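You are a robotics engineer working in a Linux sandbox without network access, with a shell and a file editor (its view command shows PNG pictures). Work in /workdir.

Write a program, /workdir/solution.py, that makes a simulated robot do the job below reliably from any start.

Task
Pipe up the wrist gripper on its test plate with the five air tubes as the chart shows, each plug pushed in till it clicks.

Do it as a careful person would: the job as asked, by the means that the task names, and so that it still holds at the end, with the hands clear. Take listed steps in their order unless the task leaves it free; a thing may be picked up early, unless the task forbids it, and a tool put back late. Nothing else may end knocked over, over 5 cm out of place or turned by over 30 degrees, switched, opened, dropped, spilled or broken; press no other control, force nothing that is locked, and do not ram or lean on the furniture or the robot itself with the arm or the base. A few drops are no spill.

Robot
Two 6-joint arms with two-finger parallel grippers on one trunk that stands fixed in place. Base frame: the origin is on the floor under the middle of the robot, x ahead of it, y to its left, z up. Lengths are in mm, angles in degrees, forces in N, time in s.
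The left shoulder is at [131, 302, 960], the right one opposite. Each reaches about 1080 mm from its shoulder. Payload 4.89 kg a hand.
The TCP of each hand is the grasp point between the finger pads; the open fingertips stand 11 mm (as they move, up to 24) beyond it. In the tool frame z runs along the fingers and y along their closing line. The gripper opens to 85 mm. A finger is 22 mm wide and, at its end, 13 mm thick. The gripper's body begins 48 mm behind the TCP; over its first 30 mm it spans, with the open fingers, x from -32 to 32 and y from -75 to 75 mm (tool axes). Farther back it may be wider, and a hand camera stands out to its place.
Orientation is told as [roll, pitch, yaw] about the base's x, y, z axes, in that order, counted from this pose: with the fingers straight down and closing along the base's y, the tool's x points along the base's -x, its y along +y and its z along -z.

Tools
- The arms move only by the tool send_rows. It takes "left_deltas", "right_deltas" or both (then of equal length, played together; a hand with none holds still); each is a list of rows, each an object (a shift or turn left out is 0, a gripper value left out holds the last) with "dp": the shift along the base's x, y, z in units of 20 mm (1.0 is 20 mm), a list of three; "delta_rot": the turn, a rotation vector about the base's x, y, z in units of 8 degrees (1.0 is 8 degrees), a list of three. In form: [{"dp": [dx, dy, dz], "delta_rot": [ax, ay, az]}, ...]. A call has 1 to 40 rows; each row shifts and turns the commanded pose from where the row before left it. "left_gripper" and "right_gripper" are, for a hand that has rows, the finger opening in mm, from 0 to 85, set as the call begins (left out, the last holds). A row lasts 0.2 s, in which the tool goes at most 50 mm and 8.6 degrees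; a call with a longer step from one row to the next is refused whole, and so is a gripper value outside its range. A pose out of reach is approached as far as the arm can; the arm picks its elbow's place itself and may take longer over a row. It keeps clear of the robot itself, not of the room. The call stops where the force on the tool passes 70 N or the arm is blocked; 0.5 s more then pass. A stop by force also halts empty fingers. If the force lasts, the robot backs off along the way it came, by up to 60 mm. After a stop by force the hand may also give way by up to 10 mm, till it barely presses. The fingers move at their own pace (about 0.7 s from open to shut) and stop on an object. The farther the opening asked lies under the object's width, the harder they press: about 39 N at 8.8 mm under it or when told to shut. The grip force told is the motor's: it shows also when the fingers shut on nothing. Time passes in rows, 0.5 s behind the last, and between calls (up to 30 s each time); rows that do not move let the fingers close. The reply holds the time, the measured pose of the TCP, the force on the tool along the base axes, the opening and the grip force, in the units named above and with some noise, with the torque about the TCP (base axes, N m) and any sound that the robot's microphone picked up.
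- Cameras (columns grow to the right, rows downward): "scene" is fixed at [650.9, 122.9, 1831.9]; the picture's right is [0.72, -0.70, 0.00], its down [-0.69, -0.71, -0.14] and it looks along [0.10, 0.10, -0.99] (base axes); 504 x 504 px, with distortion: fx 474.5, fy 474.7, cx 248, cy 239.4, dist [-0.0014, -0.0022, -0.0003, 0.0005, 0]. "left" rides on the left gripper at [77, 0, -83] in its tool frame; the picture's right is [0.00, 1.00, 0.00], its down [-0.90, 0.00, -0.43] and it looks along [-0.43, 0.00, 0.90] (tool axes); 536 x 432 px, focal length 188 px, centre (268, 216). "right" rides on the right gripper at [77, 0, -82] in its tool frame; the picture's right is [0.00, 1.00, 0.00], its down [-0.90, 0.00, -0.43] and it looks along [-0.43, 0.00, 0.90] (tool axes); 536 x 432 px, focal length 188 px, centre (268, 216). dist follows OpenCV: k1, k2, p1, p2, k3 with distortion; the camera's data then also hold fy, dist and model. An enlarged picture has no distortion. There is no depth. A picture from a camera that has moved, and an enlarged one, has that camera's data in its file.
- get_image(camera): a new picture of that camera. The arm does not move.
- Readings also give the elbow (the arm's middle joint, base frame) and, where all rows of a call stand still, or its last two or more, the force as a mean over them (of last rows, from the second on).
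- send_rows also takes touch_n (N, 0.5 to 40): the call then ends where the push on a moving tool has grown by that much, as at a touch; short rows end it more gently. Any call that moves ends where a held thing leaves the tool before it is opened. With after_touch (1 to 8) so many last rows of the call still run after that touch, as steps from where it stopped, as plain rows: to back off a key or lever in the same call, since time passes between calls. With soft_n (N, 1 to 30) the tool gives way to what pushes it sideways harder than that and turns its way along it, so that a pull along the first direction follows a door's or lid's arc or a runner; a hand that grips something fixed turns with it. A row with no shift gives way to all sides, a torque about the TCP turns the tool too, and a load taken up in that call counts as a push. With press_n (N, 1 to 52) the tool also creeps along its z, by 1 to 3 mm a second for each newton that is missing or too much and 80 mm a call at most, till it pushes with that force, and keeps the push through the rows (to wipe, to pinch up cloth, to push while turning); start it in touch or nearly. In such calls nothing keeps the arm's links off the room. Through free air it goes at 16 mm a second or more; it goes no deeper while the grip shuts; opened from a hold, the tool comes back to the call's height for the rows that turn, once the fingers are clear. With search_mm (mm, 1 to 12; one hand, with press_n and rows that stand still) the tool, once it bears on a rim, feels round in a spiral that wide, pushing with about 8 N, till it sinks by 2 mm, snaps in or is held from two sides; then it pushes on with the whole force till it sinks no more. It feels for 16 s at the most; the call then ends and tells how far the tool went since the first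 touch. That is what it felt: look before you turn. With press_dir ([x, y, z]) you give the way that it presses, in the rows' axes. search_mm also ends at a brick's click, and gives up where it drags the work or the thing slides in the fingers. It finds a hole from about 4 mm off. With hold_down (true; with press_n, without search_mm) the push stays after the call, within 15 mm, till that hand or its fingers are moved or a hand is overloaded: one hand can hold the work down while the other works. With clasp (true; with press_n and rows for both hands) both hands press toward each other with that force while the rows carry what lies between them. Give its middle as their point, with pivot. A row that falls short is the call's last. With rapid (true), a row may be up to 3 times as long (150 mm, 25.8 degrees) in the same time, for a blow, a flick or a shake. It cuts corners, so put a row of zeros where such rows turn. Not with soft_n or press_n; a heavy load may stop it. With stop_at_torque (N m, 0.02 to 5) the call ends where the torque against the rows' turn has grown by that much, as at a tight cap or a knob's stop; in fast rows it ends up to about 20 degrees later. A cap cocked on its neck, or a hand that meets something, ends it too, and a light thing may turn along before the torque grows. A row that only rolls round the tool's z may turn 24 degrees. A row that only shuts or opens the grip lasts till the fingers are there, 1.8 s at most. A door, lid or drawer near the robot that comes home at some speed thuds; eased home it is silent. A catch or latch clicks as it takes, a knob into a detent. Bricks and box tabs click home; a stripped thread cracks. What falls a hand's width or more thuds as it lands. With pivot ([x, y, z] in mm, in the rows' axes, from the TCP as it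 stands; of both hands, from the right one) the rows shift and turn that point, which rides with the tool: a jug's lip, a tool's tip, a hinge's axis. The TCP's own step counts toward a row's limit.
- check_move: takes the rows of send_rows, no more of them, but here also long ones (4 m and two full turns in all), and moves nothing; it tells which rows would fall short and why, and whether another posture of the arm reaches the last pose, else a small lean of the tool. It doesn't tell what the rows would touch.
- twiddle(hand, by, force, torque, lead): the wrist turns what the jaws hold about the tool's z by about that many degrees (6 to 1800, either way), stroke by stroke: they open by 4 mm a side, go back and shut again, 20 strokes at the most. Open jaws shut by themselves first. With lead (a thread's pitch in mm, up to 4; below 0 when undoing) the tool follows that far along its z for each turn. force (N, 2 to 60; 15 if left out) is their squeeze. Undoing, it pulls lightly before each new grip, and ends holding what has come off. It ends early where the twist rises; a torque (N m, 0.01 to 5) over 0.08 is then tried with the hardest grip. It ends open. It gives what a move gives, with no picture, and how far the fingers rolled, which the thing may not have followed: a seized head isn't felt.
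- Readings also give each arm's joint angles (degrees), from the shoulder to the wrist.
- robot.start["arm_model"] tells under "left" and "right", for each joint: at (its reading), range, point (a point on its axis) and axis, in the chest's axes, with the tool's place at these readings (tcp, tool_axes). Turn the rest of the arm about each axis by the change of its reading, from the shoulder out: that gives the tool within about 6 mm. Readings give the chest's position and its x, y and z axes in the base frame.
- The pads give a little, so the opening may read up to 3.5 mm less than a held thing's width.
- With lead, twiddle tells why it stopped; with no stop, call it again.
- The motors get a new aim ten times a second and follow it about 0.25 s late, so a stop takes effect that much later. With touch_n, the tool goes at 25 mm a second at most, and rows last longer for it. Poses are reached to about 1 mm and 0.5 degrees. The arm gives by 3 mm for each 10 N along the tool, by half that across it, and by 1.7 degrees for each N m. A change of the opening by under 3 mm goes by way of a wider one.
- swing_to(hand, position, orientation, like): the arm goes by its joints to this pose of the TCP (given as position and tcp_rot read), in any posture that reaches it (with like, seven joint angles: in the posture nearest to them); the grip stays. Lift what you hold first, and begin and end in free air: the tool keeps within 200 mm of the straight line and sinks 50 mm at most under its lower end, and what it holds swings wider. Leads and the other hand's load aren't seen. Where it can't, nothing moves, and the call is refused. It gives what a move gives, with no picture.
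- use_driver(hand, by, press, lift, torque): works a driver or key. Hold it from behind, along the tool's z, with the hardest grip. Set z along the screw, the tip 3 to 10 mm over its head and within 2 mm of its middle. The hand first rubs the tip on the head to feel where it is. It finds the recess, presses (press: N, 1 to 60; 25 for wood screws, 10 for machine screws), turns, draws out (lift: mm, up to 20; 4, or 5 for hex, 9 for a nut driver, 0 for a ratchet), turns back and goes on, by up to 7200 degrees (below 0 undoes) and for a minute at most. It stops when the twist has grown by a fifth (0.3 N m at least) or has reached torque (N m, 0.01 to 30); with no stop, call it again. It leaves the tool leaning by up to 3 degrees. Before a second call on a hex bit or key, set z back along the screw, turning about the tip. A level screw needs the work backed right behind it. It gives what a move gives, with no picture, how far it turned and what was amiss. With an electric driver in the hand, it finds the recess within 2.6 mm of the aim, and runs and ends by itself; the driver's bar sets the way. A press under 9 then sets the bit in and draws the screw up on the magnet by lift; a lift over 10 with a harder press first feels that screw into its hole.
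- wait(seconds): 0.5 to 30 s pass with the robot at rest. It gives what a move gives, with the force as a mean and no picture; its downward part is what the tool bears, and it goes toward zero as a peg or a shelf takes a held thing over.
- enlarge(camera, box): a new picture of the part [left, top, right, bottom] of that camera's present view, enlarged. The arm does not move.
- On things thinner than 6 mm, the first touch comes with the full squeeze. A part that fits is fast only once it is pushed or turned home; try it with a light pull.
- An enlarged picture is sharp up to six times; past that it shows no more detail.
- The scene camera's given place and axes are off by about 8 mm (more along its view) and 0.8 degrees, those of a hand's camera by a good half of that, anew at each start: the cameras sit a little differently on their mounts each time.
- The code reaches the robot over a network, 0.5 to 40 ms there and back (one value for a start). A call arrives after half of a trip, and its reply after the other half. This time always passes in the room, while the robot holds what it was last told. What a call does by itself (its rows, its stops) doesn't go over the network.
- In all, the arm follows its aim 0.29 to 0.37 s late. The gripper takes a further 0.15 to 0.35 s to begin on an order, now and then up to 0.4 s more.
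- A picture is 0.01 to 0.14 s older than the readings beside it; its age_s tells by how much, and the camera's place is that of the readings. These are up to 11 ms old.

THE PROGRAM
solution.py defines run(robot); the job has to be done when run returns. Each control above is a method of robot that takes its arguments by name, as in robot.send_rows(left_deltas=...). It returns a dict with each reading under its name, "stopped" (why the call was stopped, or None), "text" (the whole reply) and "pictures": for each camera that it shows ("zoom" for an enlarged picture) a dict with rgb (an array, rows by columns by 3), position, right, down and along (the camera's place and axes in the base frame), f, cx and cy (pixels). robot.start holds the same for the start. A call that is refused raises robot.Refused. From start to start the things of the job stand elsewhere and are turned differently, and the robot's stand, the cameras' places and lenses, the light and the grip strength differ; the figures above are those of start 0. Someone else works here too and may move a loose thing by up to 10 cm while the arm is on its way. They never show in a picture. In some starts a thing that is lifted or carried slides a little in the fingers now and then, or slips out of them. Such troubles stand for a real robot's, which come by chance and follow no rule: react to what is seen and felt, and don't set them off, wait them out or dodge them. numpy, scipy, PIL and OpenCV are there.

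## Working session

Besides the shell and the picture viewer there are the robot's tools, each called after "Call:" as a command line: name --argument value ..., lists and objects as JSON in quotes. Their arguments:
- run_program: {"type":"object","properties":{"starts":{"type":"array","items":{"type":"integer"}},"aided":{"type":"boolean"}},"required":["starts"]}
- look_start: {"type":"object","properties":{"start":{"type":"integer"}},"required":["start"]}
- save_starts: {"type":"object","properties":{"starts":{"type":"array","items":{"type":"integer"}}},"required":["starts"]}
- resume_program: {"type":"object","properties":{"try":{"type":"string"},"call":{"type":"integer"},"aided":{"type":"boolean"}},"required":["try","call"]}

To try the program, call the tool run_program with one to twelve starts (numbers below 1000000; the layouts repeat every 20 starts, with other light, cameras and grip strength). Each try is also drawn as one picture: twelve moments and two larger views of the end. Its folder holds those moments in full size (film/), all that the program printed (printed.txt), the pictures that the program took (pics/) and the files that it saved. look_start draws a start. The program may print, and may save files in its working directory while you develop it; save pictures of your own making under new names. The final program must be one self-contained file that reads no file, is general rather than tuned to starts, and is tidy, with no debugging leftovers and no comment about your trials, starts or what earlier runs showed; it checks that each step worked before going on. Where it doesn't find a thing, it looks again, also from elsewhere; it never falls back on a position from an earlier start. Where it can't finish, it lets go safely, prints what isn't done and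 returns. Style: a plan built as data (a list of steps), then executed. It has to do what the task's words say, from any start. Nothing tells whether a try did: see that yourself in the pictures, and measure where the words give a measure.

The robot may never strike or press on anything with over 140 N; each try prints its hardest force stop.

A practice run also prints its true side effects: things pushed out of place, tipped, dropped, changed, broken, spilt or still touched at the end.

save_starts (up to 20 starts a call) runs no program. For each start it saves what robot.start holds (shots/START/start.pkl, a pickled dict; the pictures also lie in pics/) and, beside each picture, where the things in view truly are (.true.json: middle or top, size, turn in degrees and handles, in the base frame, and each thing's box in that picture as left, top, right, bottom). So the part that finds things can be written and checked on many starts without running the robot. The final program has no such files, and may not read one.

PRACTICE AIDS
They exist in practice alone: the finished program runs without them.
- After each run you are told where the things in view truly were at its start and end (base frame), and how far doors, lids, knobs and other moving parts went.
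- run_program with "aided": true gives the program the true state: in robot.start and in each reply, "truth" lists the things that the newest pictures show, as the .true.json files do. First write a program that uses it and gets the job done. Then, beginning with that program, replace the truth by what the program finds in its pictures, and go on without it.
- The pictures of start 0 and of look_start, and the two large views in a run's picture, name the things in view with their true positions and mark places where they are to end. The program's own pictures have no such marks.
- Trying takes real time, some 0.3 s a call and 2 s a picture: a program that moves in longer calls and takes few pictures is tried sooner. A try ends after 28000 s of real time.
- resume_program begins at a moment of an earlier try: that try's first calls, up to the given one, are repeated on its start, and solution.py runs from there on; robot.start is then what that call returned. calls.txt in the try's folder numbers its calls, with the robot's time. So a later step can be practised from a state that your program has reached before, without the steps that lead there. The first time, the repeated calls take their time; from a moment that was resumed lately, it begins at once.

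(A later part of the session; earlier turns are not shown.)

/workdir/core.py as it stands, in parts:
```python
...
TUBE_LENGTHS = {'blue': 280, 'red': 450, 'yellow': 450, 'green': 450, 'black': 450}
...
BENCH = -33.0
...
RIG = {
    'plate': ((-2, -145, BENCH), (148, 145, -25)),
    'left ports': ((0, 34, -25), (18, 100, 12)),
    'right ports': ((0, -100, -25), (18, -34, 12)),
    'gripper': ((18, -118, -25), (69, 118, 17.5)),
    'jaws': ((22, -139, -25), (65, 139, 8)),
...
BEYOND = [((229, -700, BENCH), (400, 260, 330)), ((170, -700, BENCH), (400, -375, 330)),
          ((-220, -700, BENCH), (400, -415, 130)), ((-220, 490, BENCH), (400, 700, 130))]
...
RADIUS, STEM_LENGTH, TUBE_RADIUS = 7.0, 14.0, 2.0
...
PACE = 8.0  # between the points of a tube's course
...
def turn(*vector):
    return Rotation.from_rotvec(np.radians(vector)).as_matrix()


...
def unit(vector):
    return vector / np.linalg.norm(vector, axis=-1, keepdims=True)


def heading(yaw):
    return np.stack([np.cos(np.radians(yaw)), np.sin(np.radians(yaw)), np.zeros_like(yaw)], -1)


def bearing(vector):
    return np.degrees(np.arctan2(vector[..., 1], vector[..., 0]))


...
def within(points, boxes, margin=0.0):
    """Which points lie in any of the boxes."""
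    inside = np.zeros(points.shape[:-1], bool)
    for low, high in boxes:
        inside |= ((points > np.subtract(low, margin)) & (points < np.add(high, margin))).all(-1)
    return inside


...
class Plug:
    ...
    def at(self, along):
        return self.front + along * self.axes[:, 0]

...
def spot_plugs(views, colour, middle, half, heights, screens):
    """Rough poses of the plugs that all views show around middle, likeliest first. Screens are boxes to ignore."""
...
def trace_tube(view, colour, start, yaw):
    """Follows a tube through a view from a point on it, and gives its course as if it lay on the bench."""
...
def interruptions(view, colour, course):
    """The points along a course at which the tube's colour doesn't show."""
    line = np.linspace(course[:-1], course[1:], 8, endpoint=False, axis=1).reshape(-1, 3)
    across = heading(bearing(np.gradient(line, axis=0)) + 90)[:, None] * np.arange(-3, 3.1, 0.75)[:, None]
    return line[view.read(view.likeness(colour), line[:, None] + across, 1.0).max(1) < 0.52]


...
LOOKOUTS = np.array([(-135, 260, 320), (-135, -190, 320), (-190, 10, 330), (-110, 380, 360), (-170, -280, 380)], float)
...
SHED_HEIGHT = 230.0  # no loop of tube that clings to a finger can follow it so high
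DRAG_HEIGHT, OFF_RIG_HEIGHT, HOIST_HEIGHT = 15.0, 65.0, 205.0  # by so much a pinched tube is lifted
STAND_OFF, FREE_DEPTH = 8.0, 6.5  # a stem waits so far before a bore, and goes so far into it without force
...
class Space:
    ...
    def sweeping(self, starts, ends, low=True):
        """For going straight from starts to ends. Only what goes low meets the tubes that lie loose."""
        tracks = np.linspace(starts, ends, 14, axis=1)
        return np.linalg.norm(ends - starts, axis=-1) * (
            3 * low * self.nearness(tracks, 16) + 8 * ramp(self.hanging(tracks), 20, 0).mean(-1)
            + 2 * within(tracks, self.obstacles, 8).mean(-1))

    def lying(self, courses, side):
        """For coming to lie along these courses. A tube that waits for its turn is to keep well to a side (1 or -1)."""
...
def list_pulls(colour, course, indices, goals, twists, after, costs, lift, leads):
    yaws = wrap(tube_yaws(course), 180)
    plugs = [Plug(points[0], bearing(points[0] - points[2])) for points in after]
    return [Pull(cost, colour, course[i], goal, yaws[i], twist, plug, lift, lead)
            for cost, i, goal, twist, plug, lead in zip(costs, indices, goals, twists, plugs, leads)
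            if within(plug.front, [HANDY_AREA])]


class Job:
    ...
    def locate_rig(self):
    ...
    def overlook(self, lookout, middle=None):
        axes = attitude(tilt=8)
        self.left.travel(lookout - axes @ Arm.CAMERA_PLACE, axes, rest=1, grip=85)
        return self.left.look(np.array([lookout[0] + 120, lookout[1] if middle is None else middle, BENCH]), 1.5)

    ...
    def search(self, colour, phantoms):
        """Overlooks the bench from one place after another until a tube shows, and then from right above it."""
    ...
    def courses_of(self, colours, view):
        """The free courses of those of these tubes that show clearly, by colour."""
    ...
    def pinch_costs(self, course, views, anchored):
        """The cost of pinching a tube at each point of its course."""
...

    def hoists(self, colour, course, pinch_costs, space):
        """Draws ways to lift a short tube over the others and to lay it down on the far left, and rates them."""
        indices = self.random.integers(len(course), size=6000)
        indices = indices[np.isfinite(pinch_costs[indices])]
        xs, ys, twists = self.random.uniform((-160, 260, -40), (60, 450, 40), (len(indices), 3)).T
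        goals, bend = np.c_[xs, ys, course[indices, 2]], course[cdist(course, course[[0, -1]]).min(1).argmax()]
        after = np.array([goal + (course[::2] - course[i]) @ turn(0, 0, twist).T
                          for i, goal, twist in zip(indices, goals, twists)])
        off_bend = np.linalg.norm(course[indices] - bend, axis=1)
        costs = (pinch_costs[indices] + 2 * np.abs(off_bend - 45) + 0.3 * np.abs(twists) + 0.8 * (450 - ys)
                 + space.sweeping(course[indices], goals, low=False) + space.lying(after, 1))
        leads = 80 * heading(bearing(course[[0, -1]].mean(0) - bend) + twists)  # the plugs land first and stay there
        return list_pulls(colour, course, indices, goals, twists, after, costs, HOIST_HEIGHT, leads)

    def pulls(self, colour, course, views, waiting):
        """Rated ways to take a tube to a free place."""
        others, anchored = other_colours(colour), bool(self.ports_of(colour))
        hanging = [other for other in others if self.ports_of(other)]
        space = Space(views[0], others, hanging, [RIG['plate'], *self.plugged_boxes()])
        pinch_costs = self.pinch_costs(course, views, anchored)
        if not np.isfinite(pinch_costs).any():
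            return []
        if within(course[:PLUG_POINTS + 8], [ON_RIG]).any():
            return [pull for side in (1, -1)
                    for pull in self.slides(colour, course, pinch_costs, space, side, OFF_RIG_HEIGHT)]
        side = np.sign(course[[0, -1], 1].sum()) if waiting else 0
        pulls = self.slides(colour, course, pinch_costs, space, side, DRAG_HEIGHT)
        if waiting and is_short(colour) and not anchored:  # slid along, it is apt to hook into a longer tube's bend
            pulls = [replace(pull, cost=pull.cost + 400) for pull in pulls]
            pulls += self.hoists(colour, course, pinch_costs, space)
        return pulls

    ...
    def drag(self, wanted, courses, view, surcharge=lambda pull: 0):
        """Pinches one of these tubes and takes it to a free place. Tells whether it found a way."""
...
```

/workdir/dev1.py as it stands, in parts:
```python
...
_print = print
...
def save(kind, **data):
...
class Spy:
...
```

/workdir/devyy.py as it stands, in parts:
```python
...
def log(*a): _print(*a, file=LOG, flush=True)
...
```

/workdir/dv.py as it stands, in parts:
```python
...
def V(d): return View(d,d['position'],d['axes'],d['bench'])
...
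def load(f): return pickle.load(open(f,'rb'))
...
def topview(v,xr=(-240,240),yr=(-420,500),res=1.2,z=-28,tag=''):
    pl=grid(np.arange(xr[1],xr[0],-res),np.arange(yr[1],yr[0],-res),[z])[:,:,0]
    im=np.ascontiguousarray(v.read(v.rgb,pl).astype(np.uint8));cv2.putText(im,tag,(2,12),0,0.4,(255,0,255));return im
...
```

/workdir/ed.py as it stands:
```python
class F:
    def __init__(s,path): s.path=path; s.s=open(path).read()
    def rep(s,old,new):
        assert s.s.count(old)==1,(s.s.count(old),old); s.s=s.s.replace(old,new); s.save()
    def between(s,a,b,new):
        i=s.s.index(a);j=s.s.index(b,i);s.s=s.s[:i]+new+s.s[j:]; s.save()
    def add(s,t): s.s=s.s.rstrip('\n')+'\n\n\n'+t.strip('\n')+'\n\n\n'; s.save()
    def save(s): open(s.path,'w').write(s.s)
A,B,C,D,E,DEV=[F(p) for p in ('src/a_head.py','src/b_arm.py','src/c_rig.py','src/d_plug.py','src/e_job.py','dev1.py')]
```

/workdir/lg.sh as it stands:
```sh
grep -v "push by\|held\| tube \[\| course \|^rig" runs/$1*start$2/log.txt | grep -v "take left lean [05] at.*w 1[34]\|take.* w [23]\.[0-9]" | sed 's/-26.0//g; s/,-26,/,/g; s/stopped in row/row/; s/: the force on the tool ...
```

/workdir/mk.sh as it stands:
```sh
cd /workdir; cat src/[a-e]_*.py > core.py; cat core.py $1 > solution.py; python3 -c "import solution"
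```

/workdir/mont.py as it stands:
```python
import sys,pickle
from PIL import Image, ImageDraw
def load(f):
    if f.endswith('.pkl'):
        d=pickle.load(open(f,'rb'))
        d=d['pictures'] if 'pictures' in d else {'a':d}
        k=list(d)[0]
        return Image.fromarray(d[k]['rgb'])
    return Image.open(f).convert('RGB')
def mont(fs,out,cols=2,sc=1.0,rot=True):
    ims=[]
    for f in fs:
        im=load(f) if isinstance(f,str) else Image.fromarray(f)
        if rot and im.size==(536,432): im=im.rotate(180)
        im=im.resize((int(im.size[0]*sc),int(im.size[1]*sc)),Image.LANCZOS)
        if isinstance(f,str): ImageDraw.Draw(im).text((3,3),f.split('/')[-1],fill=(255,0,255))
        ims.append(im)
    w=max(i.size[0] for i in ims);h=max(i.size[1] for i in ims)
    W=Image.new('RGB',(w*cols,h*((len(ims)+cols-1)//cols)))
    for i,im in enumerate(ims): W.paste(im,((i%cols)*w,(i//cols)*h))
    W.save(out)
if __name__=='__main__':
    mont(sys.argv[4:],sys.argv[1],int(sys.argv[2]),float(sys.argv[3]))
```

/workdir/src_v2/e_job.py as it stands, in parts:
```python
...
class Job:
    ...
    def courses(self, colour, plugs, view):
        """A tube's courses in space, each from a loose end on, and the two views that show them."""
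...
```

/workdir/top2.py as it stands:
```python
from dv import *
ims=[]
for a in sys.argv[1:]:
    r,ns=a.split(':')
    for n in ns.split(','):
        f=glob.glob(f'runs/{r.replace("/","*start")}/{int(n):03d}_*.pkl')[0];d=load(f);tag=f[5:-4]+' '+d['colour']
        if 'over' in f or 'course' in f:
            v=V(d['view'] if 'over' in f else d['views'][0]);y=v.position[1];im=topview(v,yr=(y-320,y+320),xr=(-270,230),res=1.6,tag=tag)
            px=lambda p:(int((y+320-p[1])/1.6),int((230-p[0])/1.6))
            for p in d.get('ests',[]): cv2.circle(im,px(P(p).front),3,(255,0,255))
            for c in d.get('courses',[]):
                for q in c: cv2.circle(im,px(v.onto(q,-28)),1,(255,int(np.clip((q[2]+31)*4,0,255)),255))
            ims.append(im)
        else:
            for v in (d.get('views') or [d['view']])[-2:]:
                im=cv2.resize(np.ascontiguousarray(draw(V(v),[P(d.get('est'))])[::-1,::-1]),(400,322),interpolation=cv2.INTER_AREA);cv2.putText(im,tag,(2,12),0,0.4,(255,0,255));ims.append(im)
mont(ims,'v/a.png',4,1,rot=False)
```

View /workdir/v/a.png

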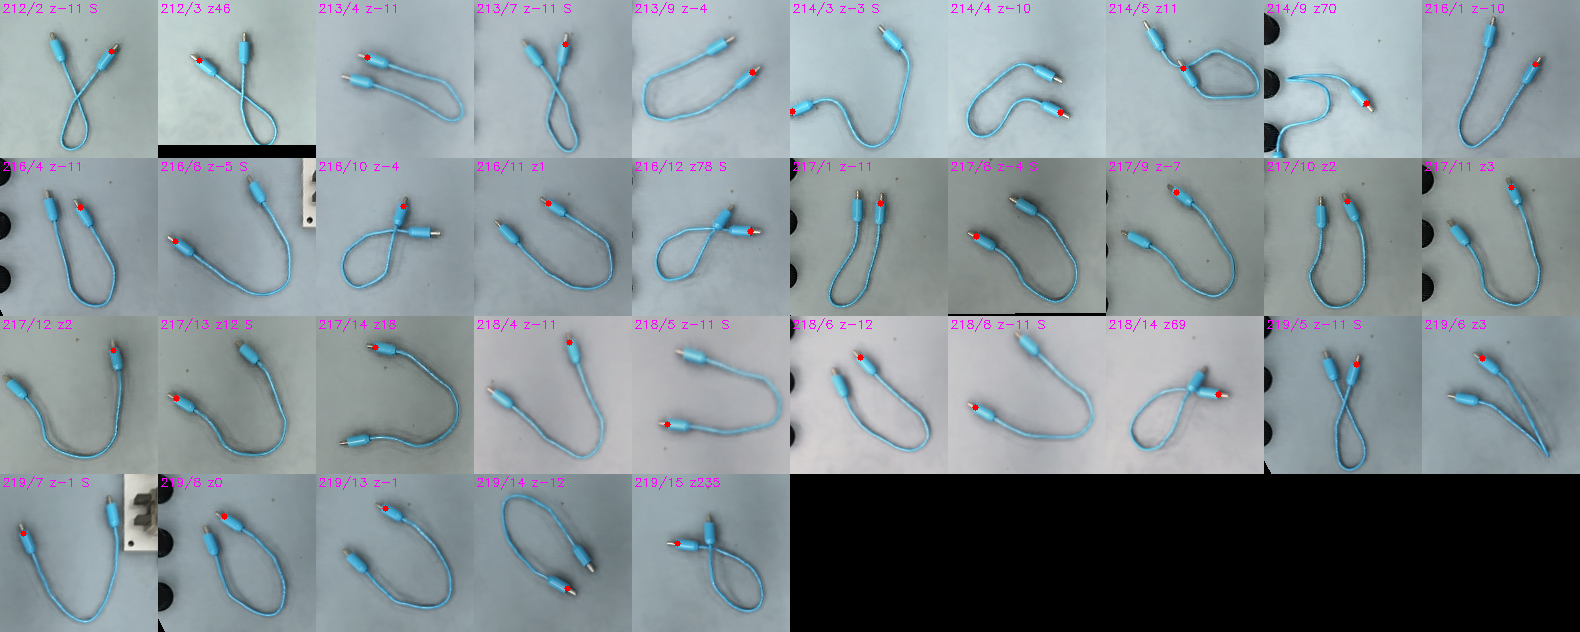

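```bash
cd /workdir && sh lg.sh 039 215 130 | head -75
```

```text
wide 0
yellow RIGHT OPEN t 58.8 call 33
 1 over (-0,198,y-30,s1.16) (-17,164,y-30,s1.15) | true (1,199,y-28) (-18,165,y-28)
 2 close (-17.7,165.0,) y-28 p0.0 | true (-18.3,164.7,-26.1) y-28 p0.0 crowd 0.000
red RIGHT GRIP t 100.1 call 58
 4 over (191,238,y-45,s1.05) (166,209,y-45,s1.04) | true (191,240,y-39) (167,211,y-40)
 covering ['blue']
 pull 2643 blue left cost 135 [ 53.7 382.6 -31. ] -> [-129.6 411.7] twist 11 lift 205 plug (-48,369,-19,y-3)
 8 over (210,262,y-30,s1.18) (175,233,y-60,s1.17) (151,289,y-45,s0.89) (109,331,y135,s0.70) | true (192,271,y147) (168,246,y124)
 9 close (206.3,262.8,) y-33 p0.0 | true (205.6,262.7,-26.1) y-33 p0.0 crowd 0.012
 take left lean 15 at [188.8 274. -6.6] err [0.2 0.2 0.4] w 13.9 slack 2.2
yellow B t 195.1 call 103
 11 over (-41,5,y45,s1.22) | true (-42,2,y44)
 12 over (-41,2,y45,s1.06) | true (-42,2,y44)
 pull 885 yellow left cost 462 [-130.6 -74.2 -31. ] -> [-114.3 -19.8] twist 32 lift 15 plug (-48,68,y46)
 15 over (-49,73,y60,s1.11) | true (-47,70,y54)
 16 over (-47,73,y60,s1.08) | true (-47,70,y54)
 covering ['red']
 pull 941 yellow left cost 843 [-110.1 -6.2 -31. ] -> [-100.6 -85.6] twist 17 lift 15 plug (-42,24,y48)
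 take left lean 0 at [-110.1 -6.2 -8.9] err [-0.3 -0.5 3.8] w 11.8 slack 1.5
!! Taking the yellow tube: the fingers met something on the way down.
 20 over (-46,65,y45,s1.10) | true (-47,69,y54)
 21 over (-47,74,y60,s1.06) | true (-47,69,y54)
 covering ['red']
 pull 931 yellow left cost 884 [-135.1 -25.3 -31. ] -> [-129.8 -89.4] twist -8 lift 15 plug (-41,30,y48)
 take left lean 0 at [-135.1 -25.3 -8.9] err [ 0.2 -0.1 3.3] w 11.8 slack 1.5
!! Taking the yellow tube: the fingers met something on the way down.
 25 over (-46,65,y45,s1.11) | true (-47,69,y53)
 26 over (-47,74,y60,s1.04) | true (-47,69,y53)
 covering ['red']
 pull 933 yellow left cost 994 [-162.5 -42.3 -31. ] -> [-147.7 -117.6] twist -23 lift 15 plug (-40,20,y46)
 STOP 306.4 call 168 row 5 (left hand)
 take left lean 0 at [-163. -41.4 -8.9] err [ 0.7 0.2 10.3] w 11.5 slack 1.5
!! Taking the yellow tube: the fingers met something on the way down.
 30 over (-46,66,y45,s1.14) | true (-48,68,y52)
 31 over (-47,65,y45,s1.03) | true (-48,68,y52)
 covering ['red']
 pull 926 yellow left cost 1020 [-117.7 -8. -27. ] -> [-86. -76.9] twist 15 lift 15 plug (-36,21,y46)
 take left lean 0 at [-117. -8.7 -8.9] err [ 0.3 -0.3 3.3] w 0.2 slack 5.5
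!! Taking the yellow tube: the fingers shut to 0.2 mm.
 35 over (-35,54,y45,s1.22) | true (-35,54,y47)
 36 over (-35,53,y45,s1.13) | true (-35,54,y47)
 37 close (-35.6,54.4,) y48 p0.0 | true (-35.1,54.4,-26.1) y47 p0.0 crowd 0.000
green LEFT GRIP t 387.4 call 219
 39 over (58,-181,y0,s1.10) (64,-220,y0,s1.00) | true (56,-182,y-4) (65,-218,y7)
 covering ['black']
 pull 1049 green left cost 135 [ -74. -180.8 -31. ] -> [-184.4 -34.4] twist -40 lift 15 plug (-70,-128,y-47)
 43 over (-71,-107,y-30,s1.14) (-83,-161,y-30,s1.11) | true (-71,-108,y-34) (-85,-161,y-33)
 44 close (-71.3,-108.5,) y-34 p0.0 | true (-71.3,-107.9,-26.1) y-34 p0.0 crowd 0.000
green C t 470.3 call 268
 46 over (-67,-196,y-60,s1.03) | true (-65,-194,y-54)
 47 close (-65.6,-193.6,) y-54 p0.0 | true (-65.4,-193.9,-26.1) y-54 p0.0 crowd 0.000
black LEFT OPEN t 511.1 call 295
 49 over (6,-266,y-30,s1.10) (-21,-310,y-15,s0.99) | true (3,-264,y-29) (-24,-311,y-21)
 50 close (2.4,-264.5,) y-30 p0.0 | true (2.8,-264.4,-26.1) y-29 p0.0 crowd 0.000
black D t 556.4 call 324
 52 over (-67,-212,y-60,s1.06) | true (-68,-209,y-59)
 53 close (-67.7,-208.9,) y-60 p0.0 | true (-68.0,-209.3,-26.1) y-59 p0.0 crowd 0.000
red A t 598.0 call 352
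 55 over | true (-214,-13,-258,y-70)
 56 over | true (-214,-13,-258,y-70)
 57 over | true (-214,-13,-258,y-70)
 STRAY 
 58 over | true (-214,-13,-258,y-70)
 59 over | true (-214,-13,-258,y-70)
!! red A no red plug could be taken
```

```bash
cd /workdir && python3 top2.py 039/215:4,8,11,16,35,39,43,57
```

```text
(no output)
```

View /workdir/v/a.png

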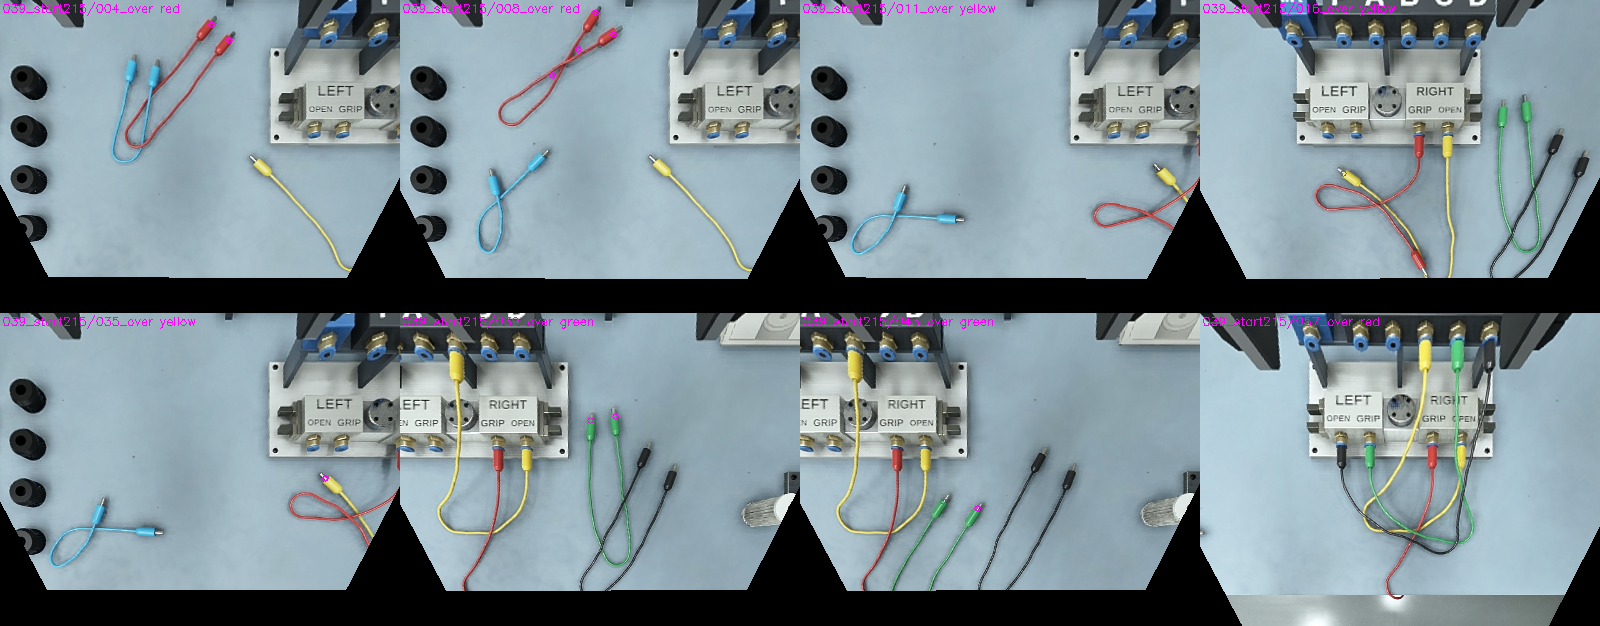

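```bash
cd /workdir && cat > q3.py <<'EOF'
from dv import *
import re
ims=[]
for f in sorted(glob.glob('runs/03[6-9]*/log.txt')):
    last=None
    for l in open(f):
        if l.startswith('green') : break
        m=re.match(r'\s+(\d+) over',l)
        if m: last=int(m[1])
        if 'lift 205' in l:
            d=load(glob.glob(f[:-7]+f'{last:03d}_*.pkl')[0]);v=V(d['view'])
            p=np.array([float(x) for x in re.search(r'\[([^\]]*)\]',l)[1].split()]);m=p+(40,0,0)
            im=topview(v,yr=(m[1]-120,m[1]+120),xr=(m[0]-120,m[0]+120),res=0.75,tag=f[5:17]+f' {last}')
            cv2.circle(im,(int((m[1]+120-p[1])/.75),int((m[0]+120-p[0])/.75)),3,(255,0,255),-1)
            for c in ('red','yellow','blue'):
                pl=[q for q in spot_plugs([v],c,(0,v.position[1]),(240,330),[BENCH+RADIUS],[*RIG.values(),*BEYOND]) if q.score>0.85][:2]
                for q in pl:
                    leg=trace_tube(v,c,q.at(-31),q.yaw+180)[:int(TUBE_LENGTHS[c]/16)+2]
                    if len(leg)>2:
                        for g in interruptions(v,c,leg): cv2.circle(im,(int((m[1]+120-g[1])/.75),int((m[0]+120-g[0])/.75)),1,{'red':(0,0,0),'yellow':(0,0,0),'blue':(255,255,255)}[c],-1)
            ims.append(im)
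mont(ims,'v/a.png',5,1,rot=False)
EOF
python3 q3.py
```

```text
(no output)
```

View /workdir/v/a.png

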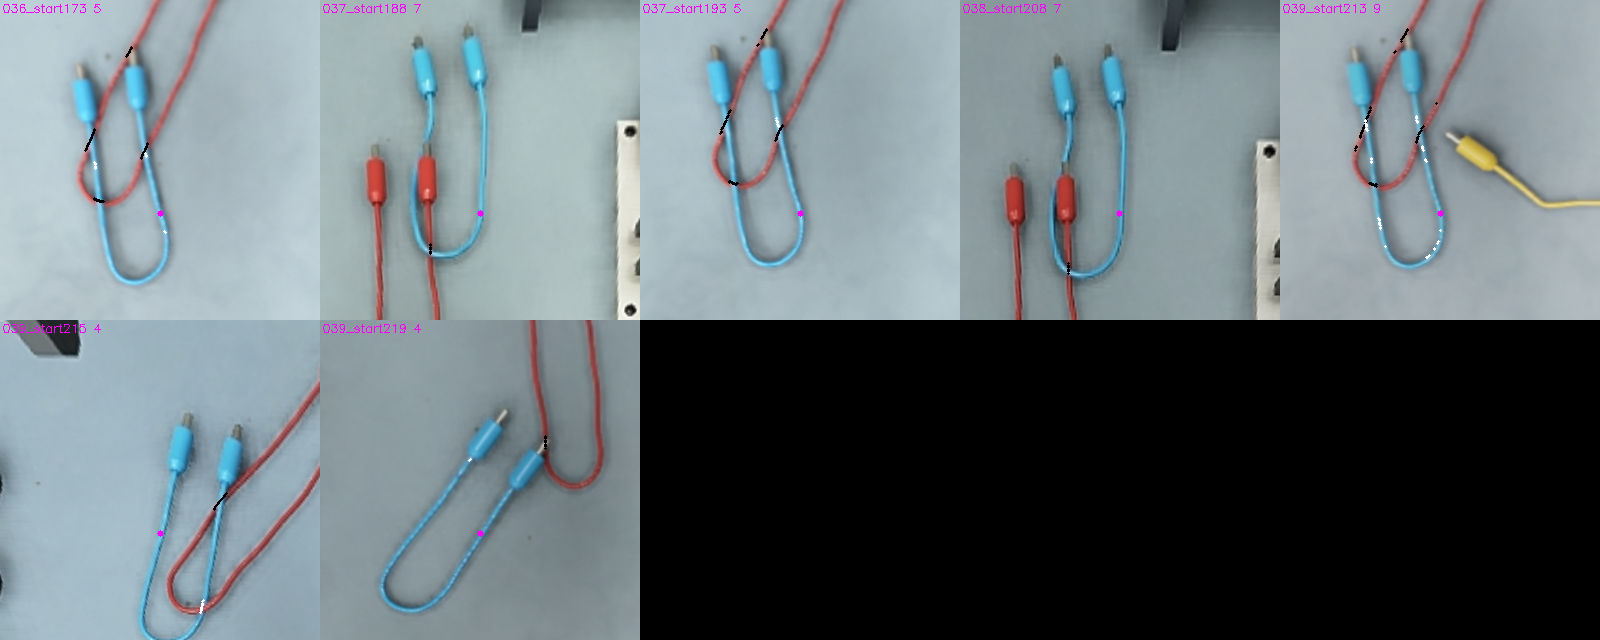

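```bash
cd /workdir && cp -r src src_v8 && cat > p13.py <<'EOF'
from ed import *
E.rep("DRAG_HEIGHT, OFF_RIG_HEIGHT, HOIST_HEIGHT = 15.0, 65.0, 205.0","DRAG_HEIGHT, OFF_RIG_HEIGHT, HOIST_HEIGHT = 15.0, 65.0, 255.0")
E.between("    def hoists(self", "    def pulls(self", '''    def hoists(self, colour, course, pinch_costs, space):
        """Draws ways to lift a short tube over the others and to lay it down on the far left, and rates them.

        It is to hang from one end: hung from its bend, it would come down with its legs crossed.
        """
        indices = self.random.integers(len(course), size=6000)
        indices = indices[np.isfinite(pinch_costs[indices])]
        xs, ys, twists = self.random.uniform((-120, 260, -40), (100, 450, 40), (len(indices), 3)).T
        goals, bend = np.c_[xs, ys, course[indices, 2]], course[cdist(course, course[[0, -1]]).min(1).argmax()]
        ahead = bearing(course[[0, -1]].mean(0) - bend)
        to_other_leg = np.sign((bend - course[indices]) @ heading(ahead + 90))[:, None] * heading(ahead + twists + 90)
        leads = 80 * heading(ahead + twists) + 45 * to_other_leg  # the hanging plug lands first and stays there
        after = np.array([goal + (course[::2] - course[i]) @ turn(0, 0, twist).T
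                          for i, goal, twist in zip(indices, goals, twists)])
        after += np.linalg.norm(after - goals[:, None], axis=-1).argsort(1).argsort(1)[..., None] * 0
        from_end = PACE * np.minimum(indices, len(course) - 1 - indices)
        costs = (pinch_costs[indices] + 5 * from_end - 300 + 0.3 * np.abs(twists) + 0.8 * (450 - after[..., 1].max(1))
                 + space.sweeping(course[indices], goals, low=False) + space.lying(after, 1)
                 + 1000 * within(goals + leads, BEYOND, 35))
        return list_pulls(colour, course, indices, goals, twists, after, costs, HOIST_HEIGHT, leads)

''')
E.rep("        after += np.linalg.norm(after - goals[:, None], axis=-1).argsort(1).argsort(1)[..., None] * 0\n","")
EOF
python3 p13.py; cat > devz.py <<'EOF'

def run(robot):
    import os, re
    m = re.search(r'start(\d+)', os.getcwd()); start = int(m[1]) if m else int(abs(robot.start['left_position'][0] * 10))
    variant = start // 20 % 4
    job = Job(Spy(robot)); arm = job.left
    job.locate_rig()
    view = job.overlook(LOOKOUTS[0]); courses = job.courses_of(['blue'], view); save('over', view=view, colour='blue', ests=[])
    c = courses['blue']; ends = c[[0, -1]]; want = ends[np.argsort(ends[:, 1])[variant % 2]]
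    bend = c[cdist(c, ends).min(1).argmax()]; ahead = unit((ends.mean(0) - bend) * (1, 1, 0))
    old = arm.nudge
    def nudge(offset, **k):
        if offset[2] > 200 and variant >= 2:
            old(20 * Z, **k); offset = offset - 20 * Z + (ahead * 70 if variant == 2 else -ahead * 200)
        return old(offset, **k)
    arm.nudge = nudge
    job.drag('red', courses, view, lambda pull: 1000 * (pull.lift < 100) + 1000 * (np.linalg.norm(ends - pull.point, axis=1).argmin() != np.linalg.norm(ends - want, axis=1).argmin()))
    view = job.overlook(LOOKOUTS[0]); n = save('over', view=view, colour='blue', ests=[])
    _print('variant', variant, bool(m), n)
EOF
cat dev1.py devz.py > devzz.py; sh mk.sh devzz.py; rm -f log.txt
```

```text
(no output)
```

Call:
run_program --starts '[15,35,55,75,95,115,135,155]' --aided true

```text
start 15: the program crashed; ended at 50 s after 32 calls; force stops 0; side effects: none; picture: runs/040_start15/film.png
truly, at the start (base frame, mm): blue air tube middle [844.0, 547.0, 743.0]; blue tube plug middle [935.0, 545.0, 747.0], turned -103.0 degrees; blue tube plug middle [927.0, 508.0, 747.0], turned -103.0 degrees; red air tube middle [891.0, 489.0, 743.0]; red tube plug middle [1000.0, 425.0, 747.0], turned -129.0 degrees; red tube plug middle [976.0, 396.0, 747.0], turned -130.0 degrees; yellow air tube middle [690.0, 424.0, 743.0]; yellow tube plug middle [809.0, 382.0, 747.0], turned -118.0 degrees; yellow tube plug middle [790.0, 348.0, 747.0], turned -118.0 degrees; green air tube middle [740.0, -31.0, 743.0]; green tube plug middle [864.0, -2.0, 747.0], turned -94.0 degrees; green tube plug middle [873.0, -39.0, 747.0], turned -83.0 degrees; black air tube middle [682.0, -50.0, 744.0]; black tube plug middle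 [820.0, -88.0, 747.0], turned -114.0 degrees; black tube plug middle [784.0, -129.0, 747.0], turned -110.0 degrees; white element middle [725.0, -265.0, 776.0], turned -90.0 degrees
truly, at the end (base frame, mm): blue air tube middle [844.0, 547.0, 743.0]; blue tube plug middle [935.0, 545.0, 747.0], turned -103.0 degrees; blue tube plug middle [927.0, 508.0, 747.0], turned -103.0 degrees; red air tube middle [891.0, 489.0, 743.0]; red tube plug middle [1001.0, 427.0, 747.0], turned -128.0 degrees; red tube plug middle [975.0, 395.0, 747.0], turned -130.0 degrees; yellow air tube middle [690.0, 424.0, 743.0]; yellow tube plug middle [809.0, 382.0, 747.0], turned -118.0 degrees; yellow tube plug middle [790.0, 348.0, 747.0], turned -118.0 degrees; green air tube middle [740.0, -31.0, 743.0]; green tube plug middle [864.0, -2.0, 747.0], turned -94.0 degrees; green tube plug middle [873.0, -39.0, 747.0], turned -83.0 degrees; black air tube middle [682.0, -50.0, 744.0]; black tube plug middle [820.0, -88.0, 747.0], turned -114.0 degrees; black tube plug middle [784.0, -129.0, 747.0], turned -110.0 degrees; knurled collet nut middle [908.0, 704.0, 753.0], turned 180.0 degrees
Traceback (most recent call last):
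  File "solution.py", line 1805, in run
    job.drag('red', courses, view, lambda pull: 1000 * (pull.lift < 100) + 1000 * (np.linalg.norm(ends - pull.point, axis=1).argmin() != np.linalg.norm(ends - want, axis=1).argmin()))
    ~~~~~~~~^^^^^^^^^^^^^^^^^^^^^^^^^^^^^^^^^^^^^^^^^^^^^^^^^^^^^^^^^^^^^^^^^^^^^^^^^^^^^^^^^^^^^^^^^^^^^^^^^^^^^^^^^^^^^^^^^^^^^^^^^^^^^^^^^^^^^^^^^^^^^^^^^^^^^^^^^^^^^^^^^^^^^^^^^^^
  File "solution.py", line 1632, in <lambda>
    old = getattr(cls, name); setattr(cls, name, lambda *a, **k: f(old, *a, **k))
                                                                 ~^^^^^^^^^^^^^^
  File "solution.py", line 1690, in _
    return old(s, wanted, courses, *a)
  File "solution.py", line 1244, in drag
    self.make_pull(pull, grasp)
    ~~~~~~~~~~~~~~^^^^^^^^^^^^^
  File "solution.py", line 1219, in make_pull
    self.take(grasp, TUBE_OPENING, TUBE_WIDTHS)
    ~~~~~~~~~^^^^^^^^^^^^^^^^^^^^^^^^^^^^^^^^^^
  File "solution.py", line 1632, in <lambda>
    old = getattr(cls, name); setattr(cls, name, lambda *a, **k: f(old, *a, **k))
                                                                 ~^^^^^^^^^^^^^^
  File "solution.py", line 1668, in _
    try: old(s, g, *a)
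         ~~~^^^^^^^^^^
  File "solution.py", line 1060, in take
    raise Trouble('the fingers met something on the way down')
<run_path>.Trouble: the fingers met something on the way down

start 35: the program ran to its end; ended at 89 s after 44 calls; force stops 0; side effects: none; picture: runs/040_start35/film.png
truly, at the start (base frame, mm): blue air tube middle [844.0, 547.0, 743.0]; blue tube plug middle [935.0, 545.0, 747.0], turned -103.0 degrees; blue tube plug middle [927.0, 508.0, 747.0], turned -103.0 degrees; red air tube middle [891.0, 489.0, 743.0]; red tube plug middle [1000.0, 425.0, 747.0], turned -129.0 degrees; red tube plug middle [976.0, 396.0, 747.0], turned -130.0 degrees; yellow air tube middle [690.0, 424.0, 743.0]; yellow tube plug middle [809.0, 382.0, 747.0], turned -118.0 degrees; yellow tube plug middle [790.0, 348.0, 747.0], turned -118.0 degrees; green air tube middle [740.0, -31.0, 743.0]; green tube plug middle [864.0, -2.0, 747.0], turned -94.0 degrees; green tube plug middle [873.0, -39.0, 747.0], turned -83.0 degrees; black air tube middle [682.0, -50.0, 744.0]; black tube plug middle [820.0, -88.0, 747.0], turned -114.0 degrees; black tube plug middle [784.0, -129.0, 747.0], turned -110.0 degrees; white element middle [725.0, -265.0, 776.0], turned -90.0 degrees
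truly, at the end (base frame, mm): blue air tube middle [691.0, 532.0, 743.0]; blue tube plug middle [771.0, 537.0, 747.0], turned -130.0 degrees; blue tube plug middle [768.0, 460.0, 747.0], turned -119.0 degrees; red air tube middle [897.0, 505.0, 745.0]; red tube plug middle [1008.0, 450.0, 747.0], turned 63.0 degrees; red tube plug middle [985.0, 421.0, 747.0], turned 40.0 degrees; yellow air tube middle [690.0, 424.0, 743.0]; yellow tube plug middle [809.0, 382.0, 747.0], turned -118.0 degrees; yellow tube plug middle [790.0, 348.0, 747.0], turned -118.0 degrees; green air tube middle [740.0, -31.0, 743.0]; green tube plug middle [864.0, -2.0, 747.0], turned -94.0 degrees; green tube plug middle [873.0, -39.0, 747.0], turned -83.0 degrees; black air tube middle [682.0, -50.0, 744.0]; black tube plug middle [820.0, -88.0, 747.0], turned -114.0 degrees; black tube plug middle [784.0, -129.0, 747.0], turned -110.0 degrees; star knob middle [745.0, -380.0, 887.0], turned -90.0 degrees
variant 1 True 4

start 55: the program ran to its end; ended at 82 s after 44 calls; force stops 0; side effects: none; picture: runs/040_start55/film.png
truly, at the start (base frame, mm): blue air tube middle [844.0, 547.0, 743.0]; blue tube plug middle [935.0, 545.0, 747.0], turned -103.0 degrees; blue tube plug middle [926.0, 508.0, 747.0], turned -103.0 degrees; red air tube middle [891.0, 489.0, 743.0]; red tube plug middle [999.0, 426.0, 747.0], turned -129.0 degrees; red tube plug middle [976.0, 396.0, 747.0], turned -130.0 degrees; yellow air tube middle [690.0, 425.0, 743.0]; yellow tube plug middle [808.0, 382.0, 747.0], turned -118.0 degrees; yellow tube plug middle [790.0, 349.0, 747.0], turned -118.0 degrees; green air tube middle [740.0, -31.0, 743.0]; green tube plug middle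 [864.0, -1.0, 747.0], turned -94.0 degrees; green tube plug middle [873.0, -39.0, 747.0], turned -83.0 degrees; black air tube middle [682.0, -49.0, 744.0]; black tube plug middle [820.0, -88.0, 747.0], turned -114.0 degrees; black tube plug middle [784.0, -129.0, 747.0], turned -110.0 degrees; knurled collet nut middle [680.0, 704.0, 753.0], turned 180.0 degrees
truly, at the end (base frame, mm): blue air tube middle [905.0, 537.0, 745.0]; blue tube plug middle [1002.0, 547.0, 747.0], turned -90.0 degrees; blue tube plug middle [983.0, 499.0, 751.0], turned -97.0 degrees; red air tube middle [946.0, 515.0, 745.0]; red tube plug middle [1018.0, 412.0, 747.0], turned -156.0 degrees; red tube plug middle [974.0, 391.0, 747.0], turned -155.0 degrees; yellow air tube middle [690.0, 425.0, 743.0]; yellow tube plug middle [808.0, 382.0, 747.0], turned -118.0 degrees; yellow tube plug middle [790.0, 349.0, 747.0], turned -118.0 degrees; green air tube middle [740.0, -31.0, 743.0]; green tube plug middle [864.0, -1.0, 747.0], turned -94.0 degrees; green tube plug middle [873.0, -39.0, 747.0], turned -83.0 degrees; black air tube middle [682.0, -49.0, 744.0]; black tube plug middle [820.0, -88.0, 747.0], turned -114.0 degrees; black tube plug middle [784.0, -129.0, 747.0], turned -110.0 degrees; star knob middle [745.0, -380.0, 887.0], turned -90.0 degrees
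variant 2 True 4

start 75: the program ran to its end; ended at 91 s after 41 calls; force stops 0; side effects: none; picture: runs/040_start75/film.png
truly, at the start (base frame, mm): blue air tube middle [844.0, 547.0, 743.0]; blue tube plug middle [935.0, 545.0, 747.0], turned -103.0 degrees; blue tube plug middle [927.0, 508.0, 747.0], turned -103.0 degrees; red air tube middle [891.0, 489.0, 743.0]; red tube plug middle [1000.0, 425.0, 747.0], turned -129.0 degrees; red tube plug middle [976.0, 396.0, 747.0], turned -130.0 degrees; yellow air tube middle [690.0, 424.0, 743.0]; yellow tube plug middle [809.0, 382.0, 747.0], turned -118.0 degrees; yellow tube plug middle [790.0, 348.0, 747.0], turned -118.0 degrees; green air tube middle [740.0, -31.0, 743.0]; green tube plug middle [864.0, -2.0, 747.0], turned -94.0 degrees; green tube plug middle [873.0, -39.0, 747.0], turned -83.0 degrees; black air tube middle [682.0, -50.0, 744.0]; black tube plug middle [820.0, -88.0, 747.0], turned -114.0 degrees; black tube plug middle [784.0, -129.0, 747.0], turned -110.0 degrees; white element middle [725.0, -265.0, 776.0], turned -90.0 degrees
truly, at the end (base frame, mm): blue air tube middle [690.0, 545.0, 743.0]; blue tube plug middle [766.0, 531.0, 747.0], turned -136.0 degrees; blue tube plug middle [772.0, 492.0, 747.0], turned -112.0 degrees; red air tube middle [847.0, 524.0, 745.0]; red tube plug middle [961.0, 477.0, 747.0], turned 71.0 degrees; red tube plug middle [944.0, 449.0, 747.0], turned 50.0 degrees; yellow air tube middle [690.0, 424.0, 743.0]; yellow tube plug middle [809.0, 382.0, 747.0], turned -118.0 degrees; yellow tube plug middle [790.0, 348.0, 747.0], turned -118.0 degrees; green air tube middle [740.0, -31.0, 743.0]; green tube plug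 middle [864.0, -2.0, 747.0], turned -94.0 degrees; green tube plug middle [873.0, -39.0, 747.0], turned -83.0 degrees; black air tube middle [682.0, -50.0, 744.0]; black tube plug middle [820.0, -88.0, 747.0], turned -114.0 degrees; black tube plug middle [784.0, -129.0, 747.0], turned -110.0 degrees; star knob middle [745.0, -380.0, 887.0], turned -90.0 degrees
variant 3 True 4

start 95: the program ran to its end; ended at 88 s after 43 calls; force stops 0; side effects: none; picture: runs/040_start95/film.png
truly, at the start (base frame, mm): blue air tube middle [844.0, 547.0, 743.0]; blue tube plug middle [935.0, 545.0, 747.0], turned -103.0 degrees; blue tube plug middle [927.0, 508.0, 747.0], turned -103.0 degrees; red air tube middle [891.0, 489.0, 743.0]; red tube plug middle [1000.0, 425.0, 747.0], turned -129.0 degrees; red tube plug middle [976.0, 396.0, 747.0], turned -130.0 degrees; yellow air tube middle [690.0, 424.0, 743.0]; yellow tube plug middle [809.0, 382.0, 747.0], turned -118.0 degrees; yellow tube plug middle [790.0, 348.0, 747.0], turned -118.0 degrees; green air tube middle [740.0, -31.0, 743.0]; green tube plug middle [864.0, -2.0, 747.0], turned -94.0 degrees; green tube plug middle [873.0, -39.0, 747.0], turned -83.0 degrees; black air tube middle [682.0, -50.0, 744.0]; black tube plug middle [820.0, -88.0, 747.0], turned -114.0 degrees; black tube plug middle [784.0, -129.0, 747.0], turned -110.0 degrees; knurled collet nut middle [680.0, 704.0, 753.0], turned 180.0 degrees
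truly, at the end (base frame, mm): blue air tube middle [703.0, 629.0, 743.0]; blue tube plug middle [798.0, 589.0, 747.0], turned -127.0 degrees; blue tube plug middle [739.0, 556.0, 747.0], turned -118.0 degrees; red air tube middle [907.0, 506.0, 743.0]; red tube plug middle [1005.0, 425.0, 747.0], turned -137.0 degrees; red tube plug middle [972.0, 399.0, 747.0], turned -139.0 degrees; yellow air tube middle [690.0, 424.0, 743.0]; yellow tube plug middle [809.0, 382.0, 747.0], turned -118.0 degrees; yellow tube plug middle [790.0, 348.0, 747.0], turned -118.0 degrees; green air tube middle [740.0, -31.0, 743.0]; green tube plug middle [864.0, -2.0, 747.0], turned -94.0 degrees; green tube plug middle [873.0, -39.0, 747.0], turned -83.0 degrees; black air tube middle [682.0, -50.0, 744.0]; black tube plug middle [820.0, -88.0, 747.0], turned -114.0 degrees; black tube plug middle [784.0, -129.0, 747.0], turned -110.0 degrees; star knob middle [745.0, -380.0, 887.0], turned -90.0 degrees
variant 0 True 4

start 115: the program ran to its end; ended at 89 s after 44 calls; force stops 0; side effects: none; picture: runs/040_start115/film.png
truly, at the start (base frame, mm): blue air tube middle [844.0, 547.0, 743.0]; blue tube plug middle [935.0, 545.0, 747.0], turned -103.0 degrees; blue tube plug middle [927.0, 508.0, 747.0], turned -103.0 degrees; red air tube middle [891.0, 489.0, 743.0]; red tube plug middle [1000.0, 425.0, 747.0], turned -129.0 degrees; red tube plug middle [976.0, 396.0, 747.0], turned -130.0 degrees; yellow air tube middle [690.0, 424.0, 743.0]; yellow tube plug middle [809.0, 382.0, 747.0], turned -118.0 degrees; yellow tube plug middle [790.0, 348.0, 747.0], turned -118.0 degrees; green air tube middle [740.0, -31.0, 743.0]; green tube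 plug middle [864.0, -2.0, 747.0], turned -94.0 degrees; green tube plug middle [873.0, -39.0, 747.0], turned -83.0 degrees; black air tube middle [682.0, -50.0, 744.0]; black tube plug middle [820.0, -88.0, 747.0], turned -114.0 degrees; black tube plug middle [784.0, -129.0, 747.0], turned -110.0 degrees; white element middle [725.0, -265.0, 776.0], turned -90.0 degrees
truly, at the end (base frame, mm): blue air tube middle [694.0, 537.0, 743.0]; blue tube plug middle [776.0, 535.0, 747.0], turned -127.0 degrees; blue tube plug middle [768.0, 466.0, 747.0], turned -119.0 degrees; red air tube middle [907.0, 509.0, 745.0]; red tube plug middle [1013.0, 446.0, 747.0], turned 60.0 degrees; red tube plug middle [989.0, 416.0, 747.0], turned 38.0 degrees; yellow air tube middle [690.0, 424.0, 743.0]; yellow tube plug middle [809.0, 382.0, 747.0], turned -118.0 degrees; yellow tube plug middle [790.0, 348.0, 747.0], turned -118.0 degrees; green air tube middle [740.0, -31.0, 743.0]; green tube plug middle [864.0, -2.0, 747.0], turned -94.0 degrees; green tube plug middle [873.0, -39.0, 747.0], turned -83.0 degrees; black air tube middle [682.0, -50.0, 744.0]; black tube plug middle [820.0, -88.0, 747.0], turned -114.0 degrees; black tube plug middle [784.0, -129.0, 747.0], turned -110.0 degrees; star knob middle [745.0, -380.0, 887.0], turned -90.0 degrees
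variant 1 True 4

start 135: the program crashed; ended at 48 s after 31 calls; force stops 0; side effects: none; picture: runs/040_start135/film.png
truly, at the start (base frame, mm): blue air tube middle [844.0, 547.0, 743.0]; blue tube plug middle [935.0, 545.0, 747.0], turned -103.0 degrees; blue tube plug middle [927.0, 508.0, 747.0], turned -103.0 degrees; red air tube middle [891.0, 489.0, 743.0]; red tube plug middle [1000.0, 425.0, 747.0], turned -129.0 degrees; red tube plug middle [976.0, 396.0, 747.0], turned -130.0 degrees; yellow air tube middle [690.0, 424.0, 743.0]; yellow tube plug middle [809.0, 382.0, 747.0], turned -118.0 degrees; yellow tube plug middle [790.0, 348.0, 747.0], turned -118.0 degrees; green air tube middle [740.0, -31.0, 743.0]; green tube plug middle [864.0, -2.0, 747.0], turned -94.0 degrees; green tube plug middle [873.0, -39.0, 747.0], turned -83.0 degrees; black air tube middle [682.0, -50.0, 744.0]; black tube plug middle [820.0, -88.0, 747.0], turned -114.0 degrees; black tube plug middle [784.0, -129.0, 747.0], turned -110.0 degrees; white element middle [725.0, -265.0, 776.0], turned -90.0 degrees
truly, at the end (base frame, mm): blue air tube middle [844.0, 547.0, 743.0]; blue tube plug middle [935.0, 545.0, 747.0], turned -103.0 degrees; blue tube plug middle [927.0, 508.0, 747.0], turned -103.0 degrees; red air tube middle [891.0, 489.0, 743.0]; red tube plug middle [1001.0, 427.0, 747.0], turned -128.0 degrees; red tube plug middle [975.0, 395.0, 747.0], turned -130.0 degrees; yellow air tube middle [690.0, 424.0, 743.0]; yellow tube plug middle [809.0, 382.0, 747.0], turned -118.0 degrees; yellow tube plug middle [790.0, 348.0, 747.0], turned -118.0 degrees; green air tube middle [740.0, -31.0, 743.0]; green tube plug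 middle [864.0, -2.0, 747.0], turned -94.0 degrees; green tube plug middle [873.0, -39.0, 747.0], turned -83.0 degrees; black air tube middle [682.0, -50.0, 744.0]; black tube plug middle [820.0, -88.0, 747.0], turned -114.0 degrees; black tube plug middle [784.0, -129.0, 747.0], turned -110.0 degrees; knurled collet nut middle [908.0, 704.0, 753.0], turned 180.0 degrees
Traceback (most recent call last):
  File "solution.py", line 1805, in run
    job.drag('red', courses, view, lambda pull: 1000 * (pull.lift < 100) + 1000 * (np.linalg.norm(ends - pull.point, axis=1).argmin() != np.linalg.norm(ends - want, axis=1).argmin()))
    ~~~~~~~~^^^^^^^^^^^^^^^^^^^^^^^^^^^^^^^^^^^^^^^^^^^^^^^^^^^^^^^^^^^^^^^^^^^^^^^^^^^^^^^^^^^^^^^^^^^^^^^^^^^^^^^^^^^^^^^^^^^^^^^^^^^^^^^^^^^^^^^^^^^^^^^^^^^^^^^^^^^^^^^^^^^^^^^^^^^
  File "solution.py", line 1632, in <lambda>
    old = getattr(cls, name); setattr(cls, name, lambda *a, **k: f(old, *a, **k))
                                                                 ~^^^^^^^^^^^^^^
  File "solution.py", line 1690, in _
    return old(s, wanted, courses, *a)
  File "solution.py", line 1244, in drag
    self.make_pull(pull, grasp)
    ~~~~~~~~~~~~~~^^^^^^^^^^^^^
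  File "solution.py", line 1219, in make_pull
    self.take(grasp, TUBE_OPENING, TUBE_WIDTHS)
    ~~~~~~~~~^^^^^^^^^^^^^^^^^^^^^^^^^^^^^^^^^^
  File "solution.py", line 1632, in <lambda>
    old = getattr(cls, name); setattr(cls, name, lambda *a, **k: f(old, *a, **k))
                                                                 ~^^^^^^^^^^^^^^
  File "solution.py", line 1668, in _
    try: old(s, g, *a)
         ~~~^^^^^^^^^^
  File "solution.py", line 1060, in take
    raise Trouble('the fingers met something on the way down')
<run_path>.Trouble: the fingers met something on the way down

start 155: the program ran to its end; ended at 93 s after 46 calls; force stops 0; side effects: none; picture: runs/040_start155/film.png
truly, at the start (base frame, mm): blue air tube middle [844.0, 547.0, 743.0]; blue tube plug middle [935.0, 545.0, 747.0], turned -103.0 degrees; blue tube plug middle [927.0, 508.0, 747.0], turned -103.0 degrees; red air tube middle [891.0, 489.0, 743.0]; red tube plug middle [1000.0, 425.0, 747.0], turned -129.0 degrees; red tube plug middle [976.0, 396.0, 747.0], turned -130.0 degrees; yellow air tube middle [690.0, 424.0, 743.0]; yellow tube plug middle [809.0, 382.0, 747.0], turned -118.0 degrees; yellow tube plug middle [790.0, 348.0, 747.0], turned -118.0 degrees; green air tube middle [740.0, -31.0, 743.0]; green tube plug middle [864.0, -2.0, 747.0], turned -94.0 degrees; green tube plug middle [873.0, -39.0, 747.0], turned -83.0 degrees; black air tube middle [682.0, -50.0, 744.0]; black tube plug middle [820.0, -88.0, 747.0], turned -114.0 degrees; black tube plug middle [784.0, -129.0, 747.0], turned -110.0 degrees; white element middle [725.0, -265.0, 776.0], turned -90.0 degrees
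truly, at the end (base frame, mm): blue air tube middle [696.0, 544.0, 744.0]; blue tube plug middle [769.0, 541.0, 751.0], turned -129.0 degrees; blue tube plug middle [789.0, 518.0, 747.0], turned -93.0 degrees; red air tube middle [793.0, 546.0, 745.0]; red tube plug middle [909.0, 504.0, 747.0], turned 72.0 degrees; red tube plug middle [900.0, 483.0, 747.0], turned 56.0 degrees; yellow air tube middle [690.0, 424.0, 743.0]; yellow tube plug middle [809.0, 382.0, 747.0], turned -118.0 degrees; yellow tube plug middle [790.0, 348.0, 747.0], turned -118.0 degrees; green air tube middle [740.0, -31.0, 743.0]; green tube plug middle [864.0, -2.0, 747.0], turned -94.0 degrees; green tube plug middle [873.0, -39.0, 747.0], turned -83.0 degrees; black air tube middle [682.0, -50.0, 744.0]; black tube plug middle [820.0, -88.0, 747.0], turned -114.0 degrees; black tube plug middle [784.0, -129.0, 747.0], turned -110.0 degrees; star knob middle [745.0, -380.0, 887.0], turned -90.0 degrees
variant 3 True 4
```

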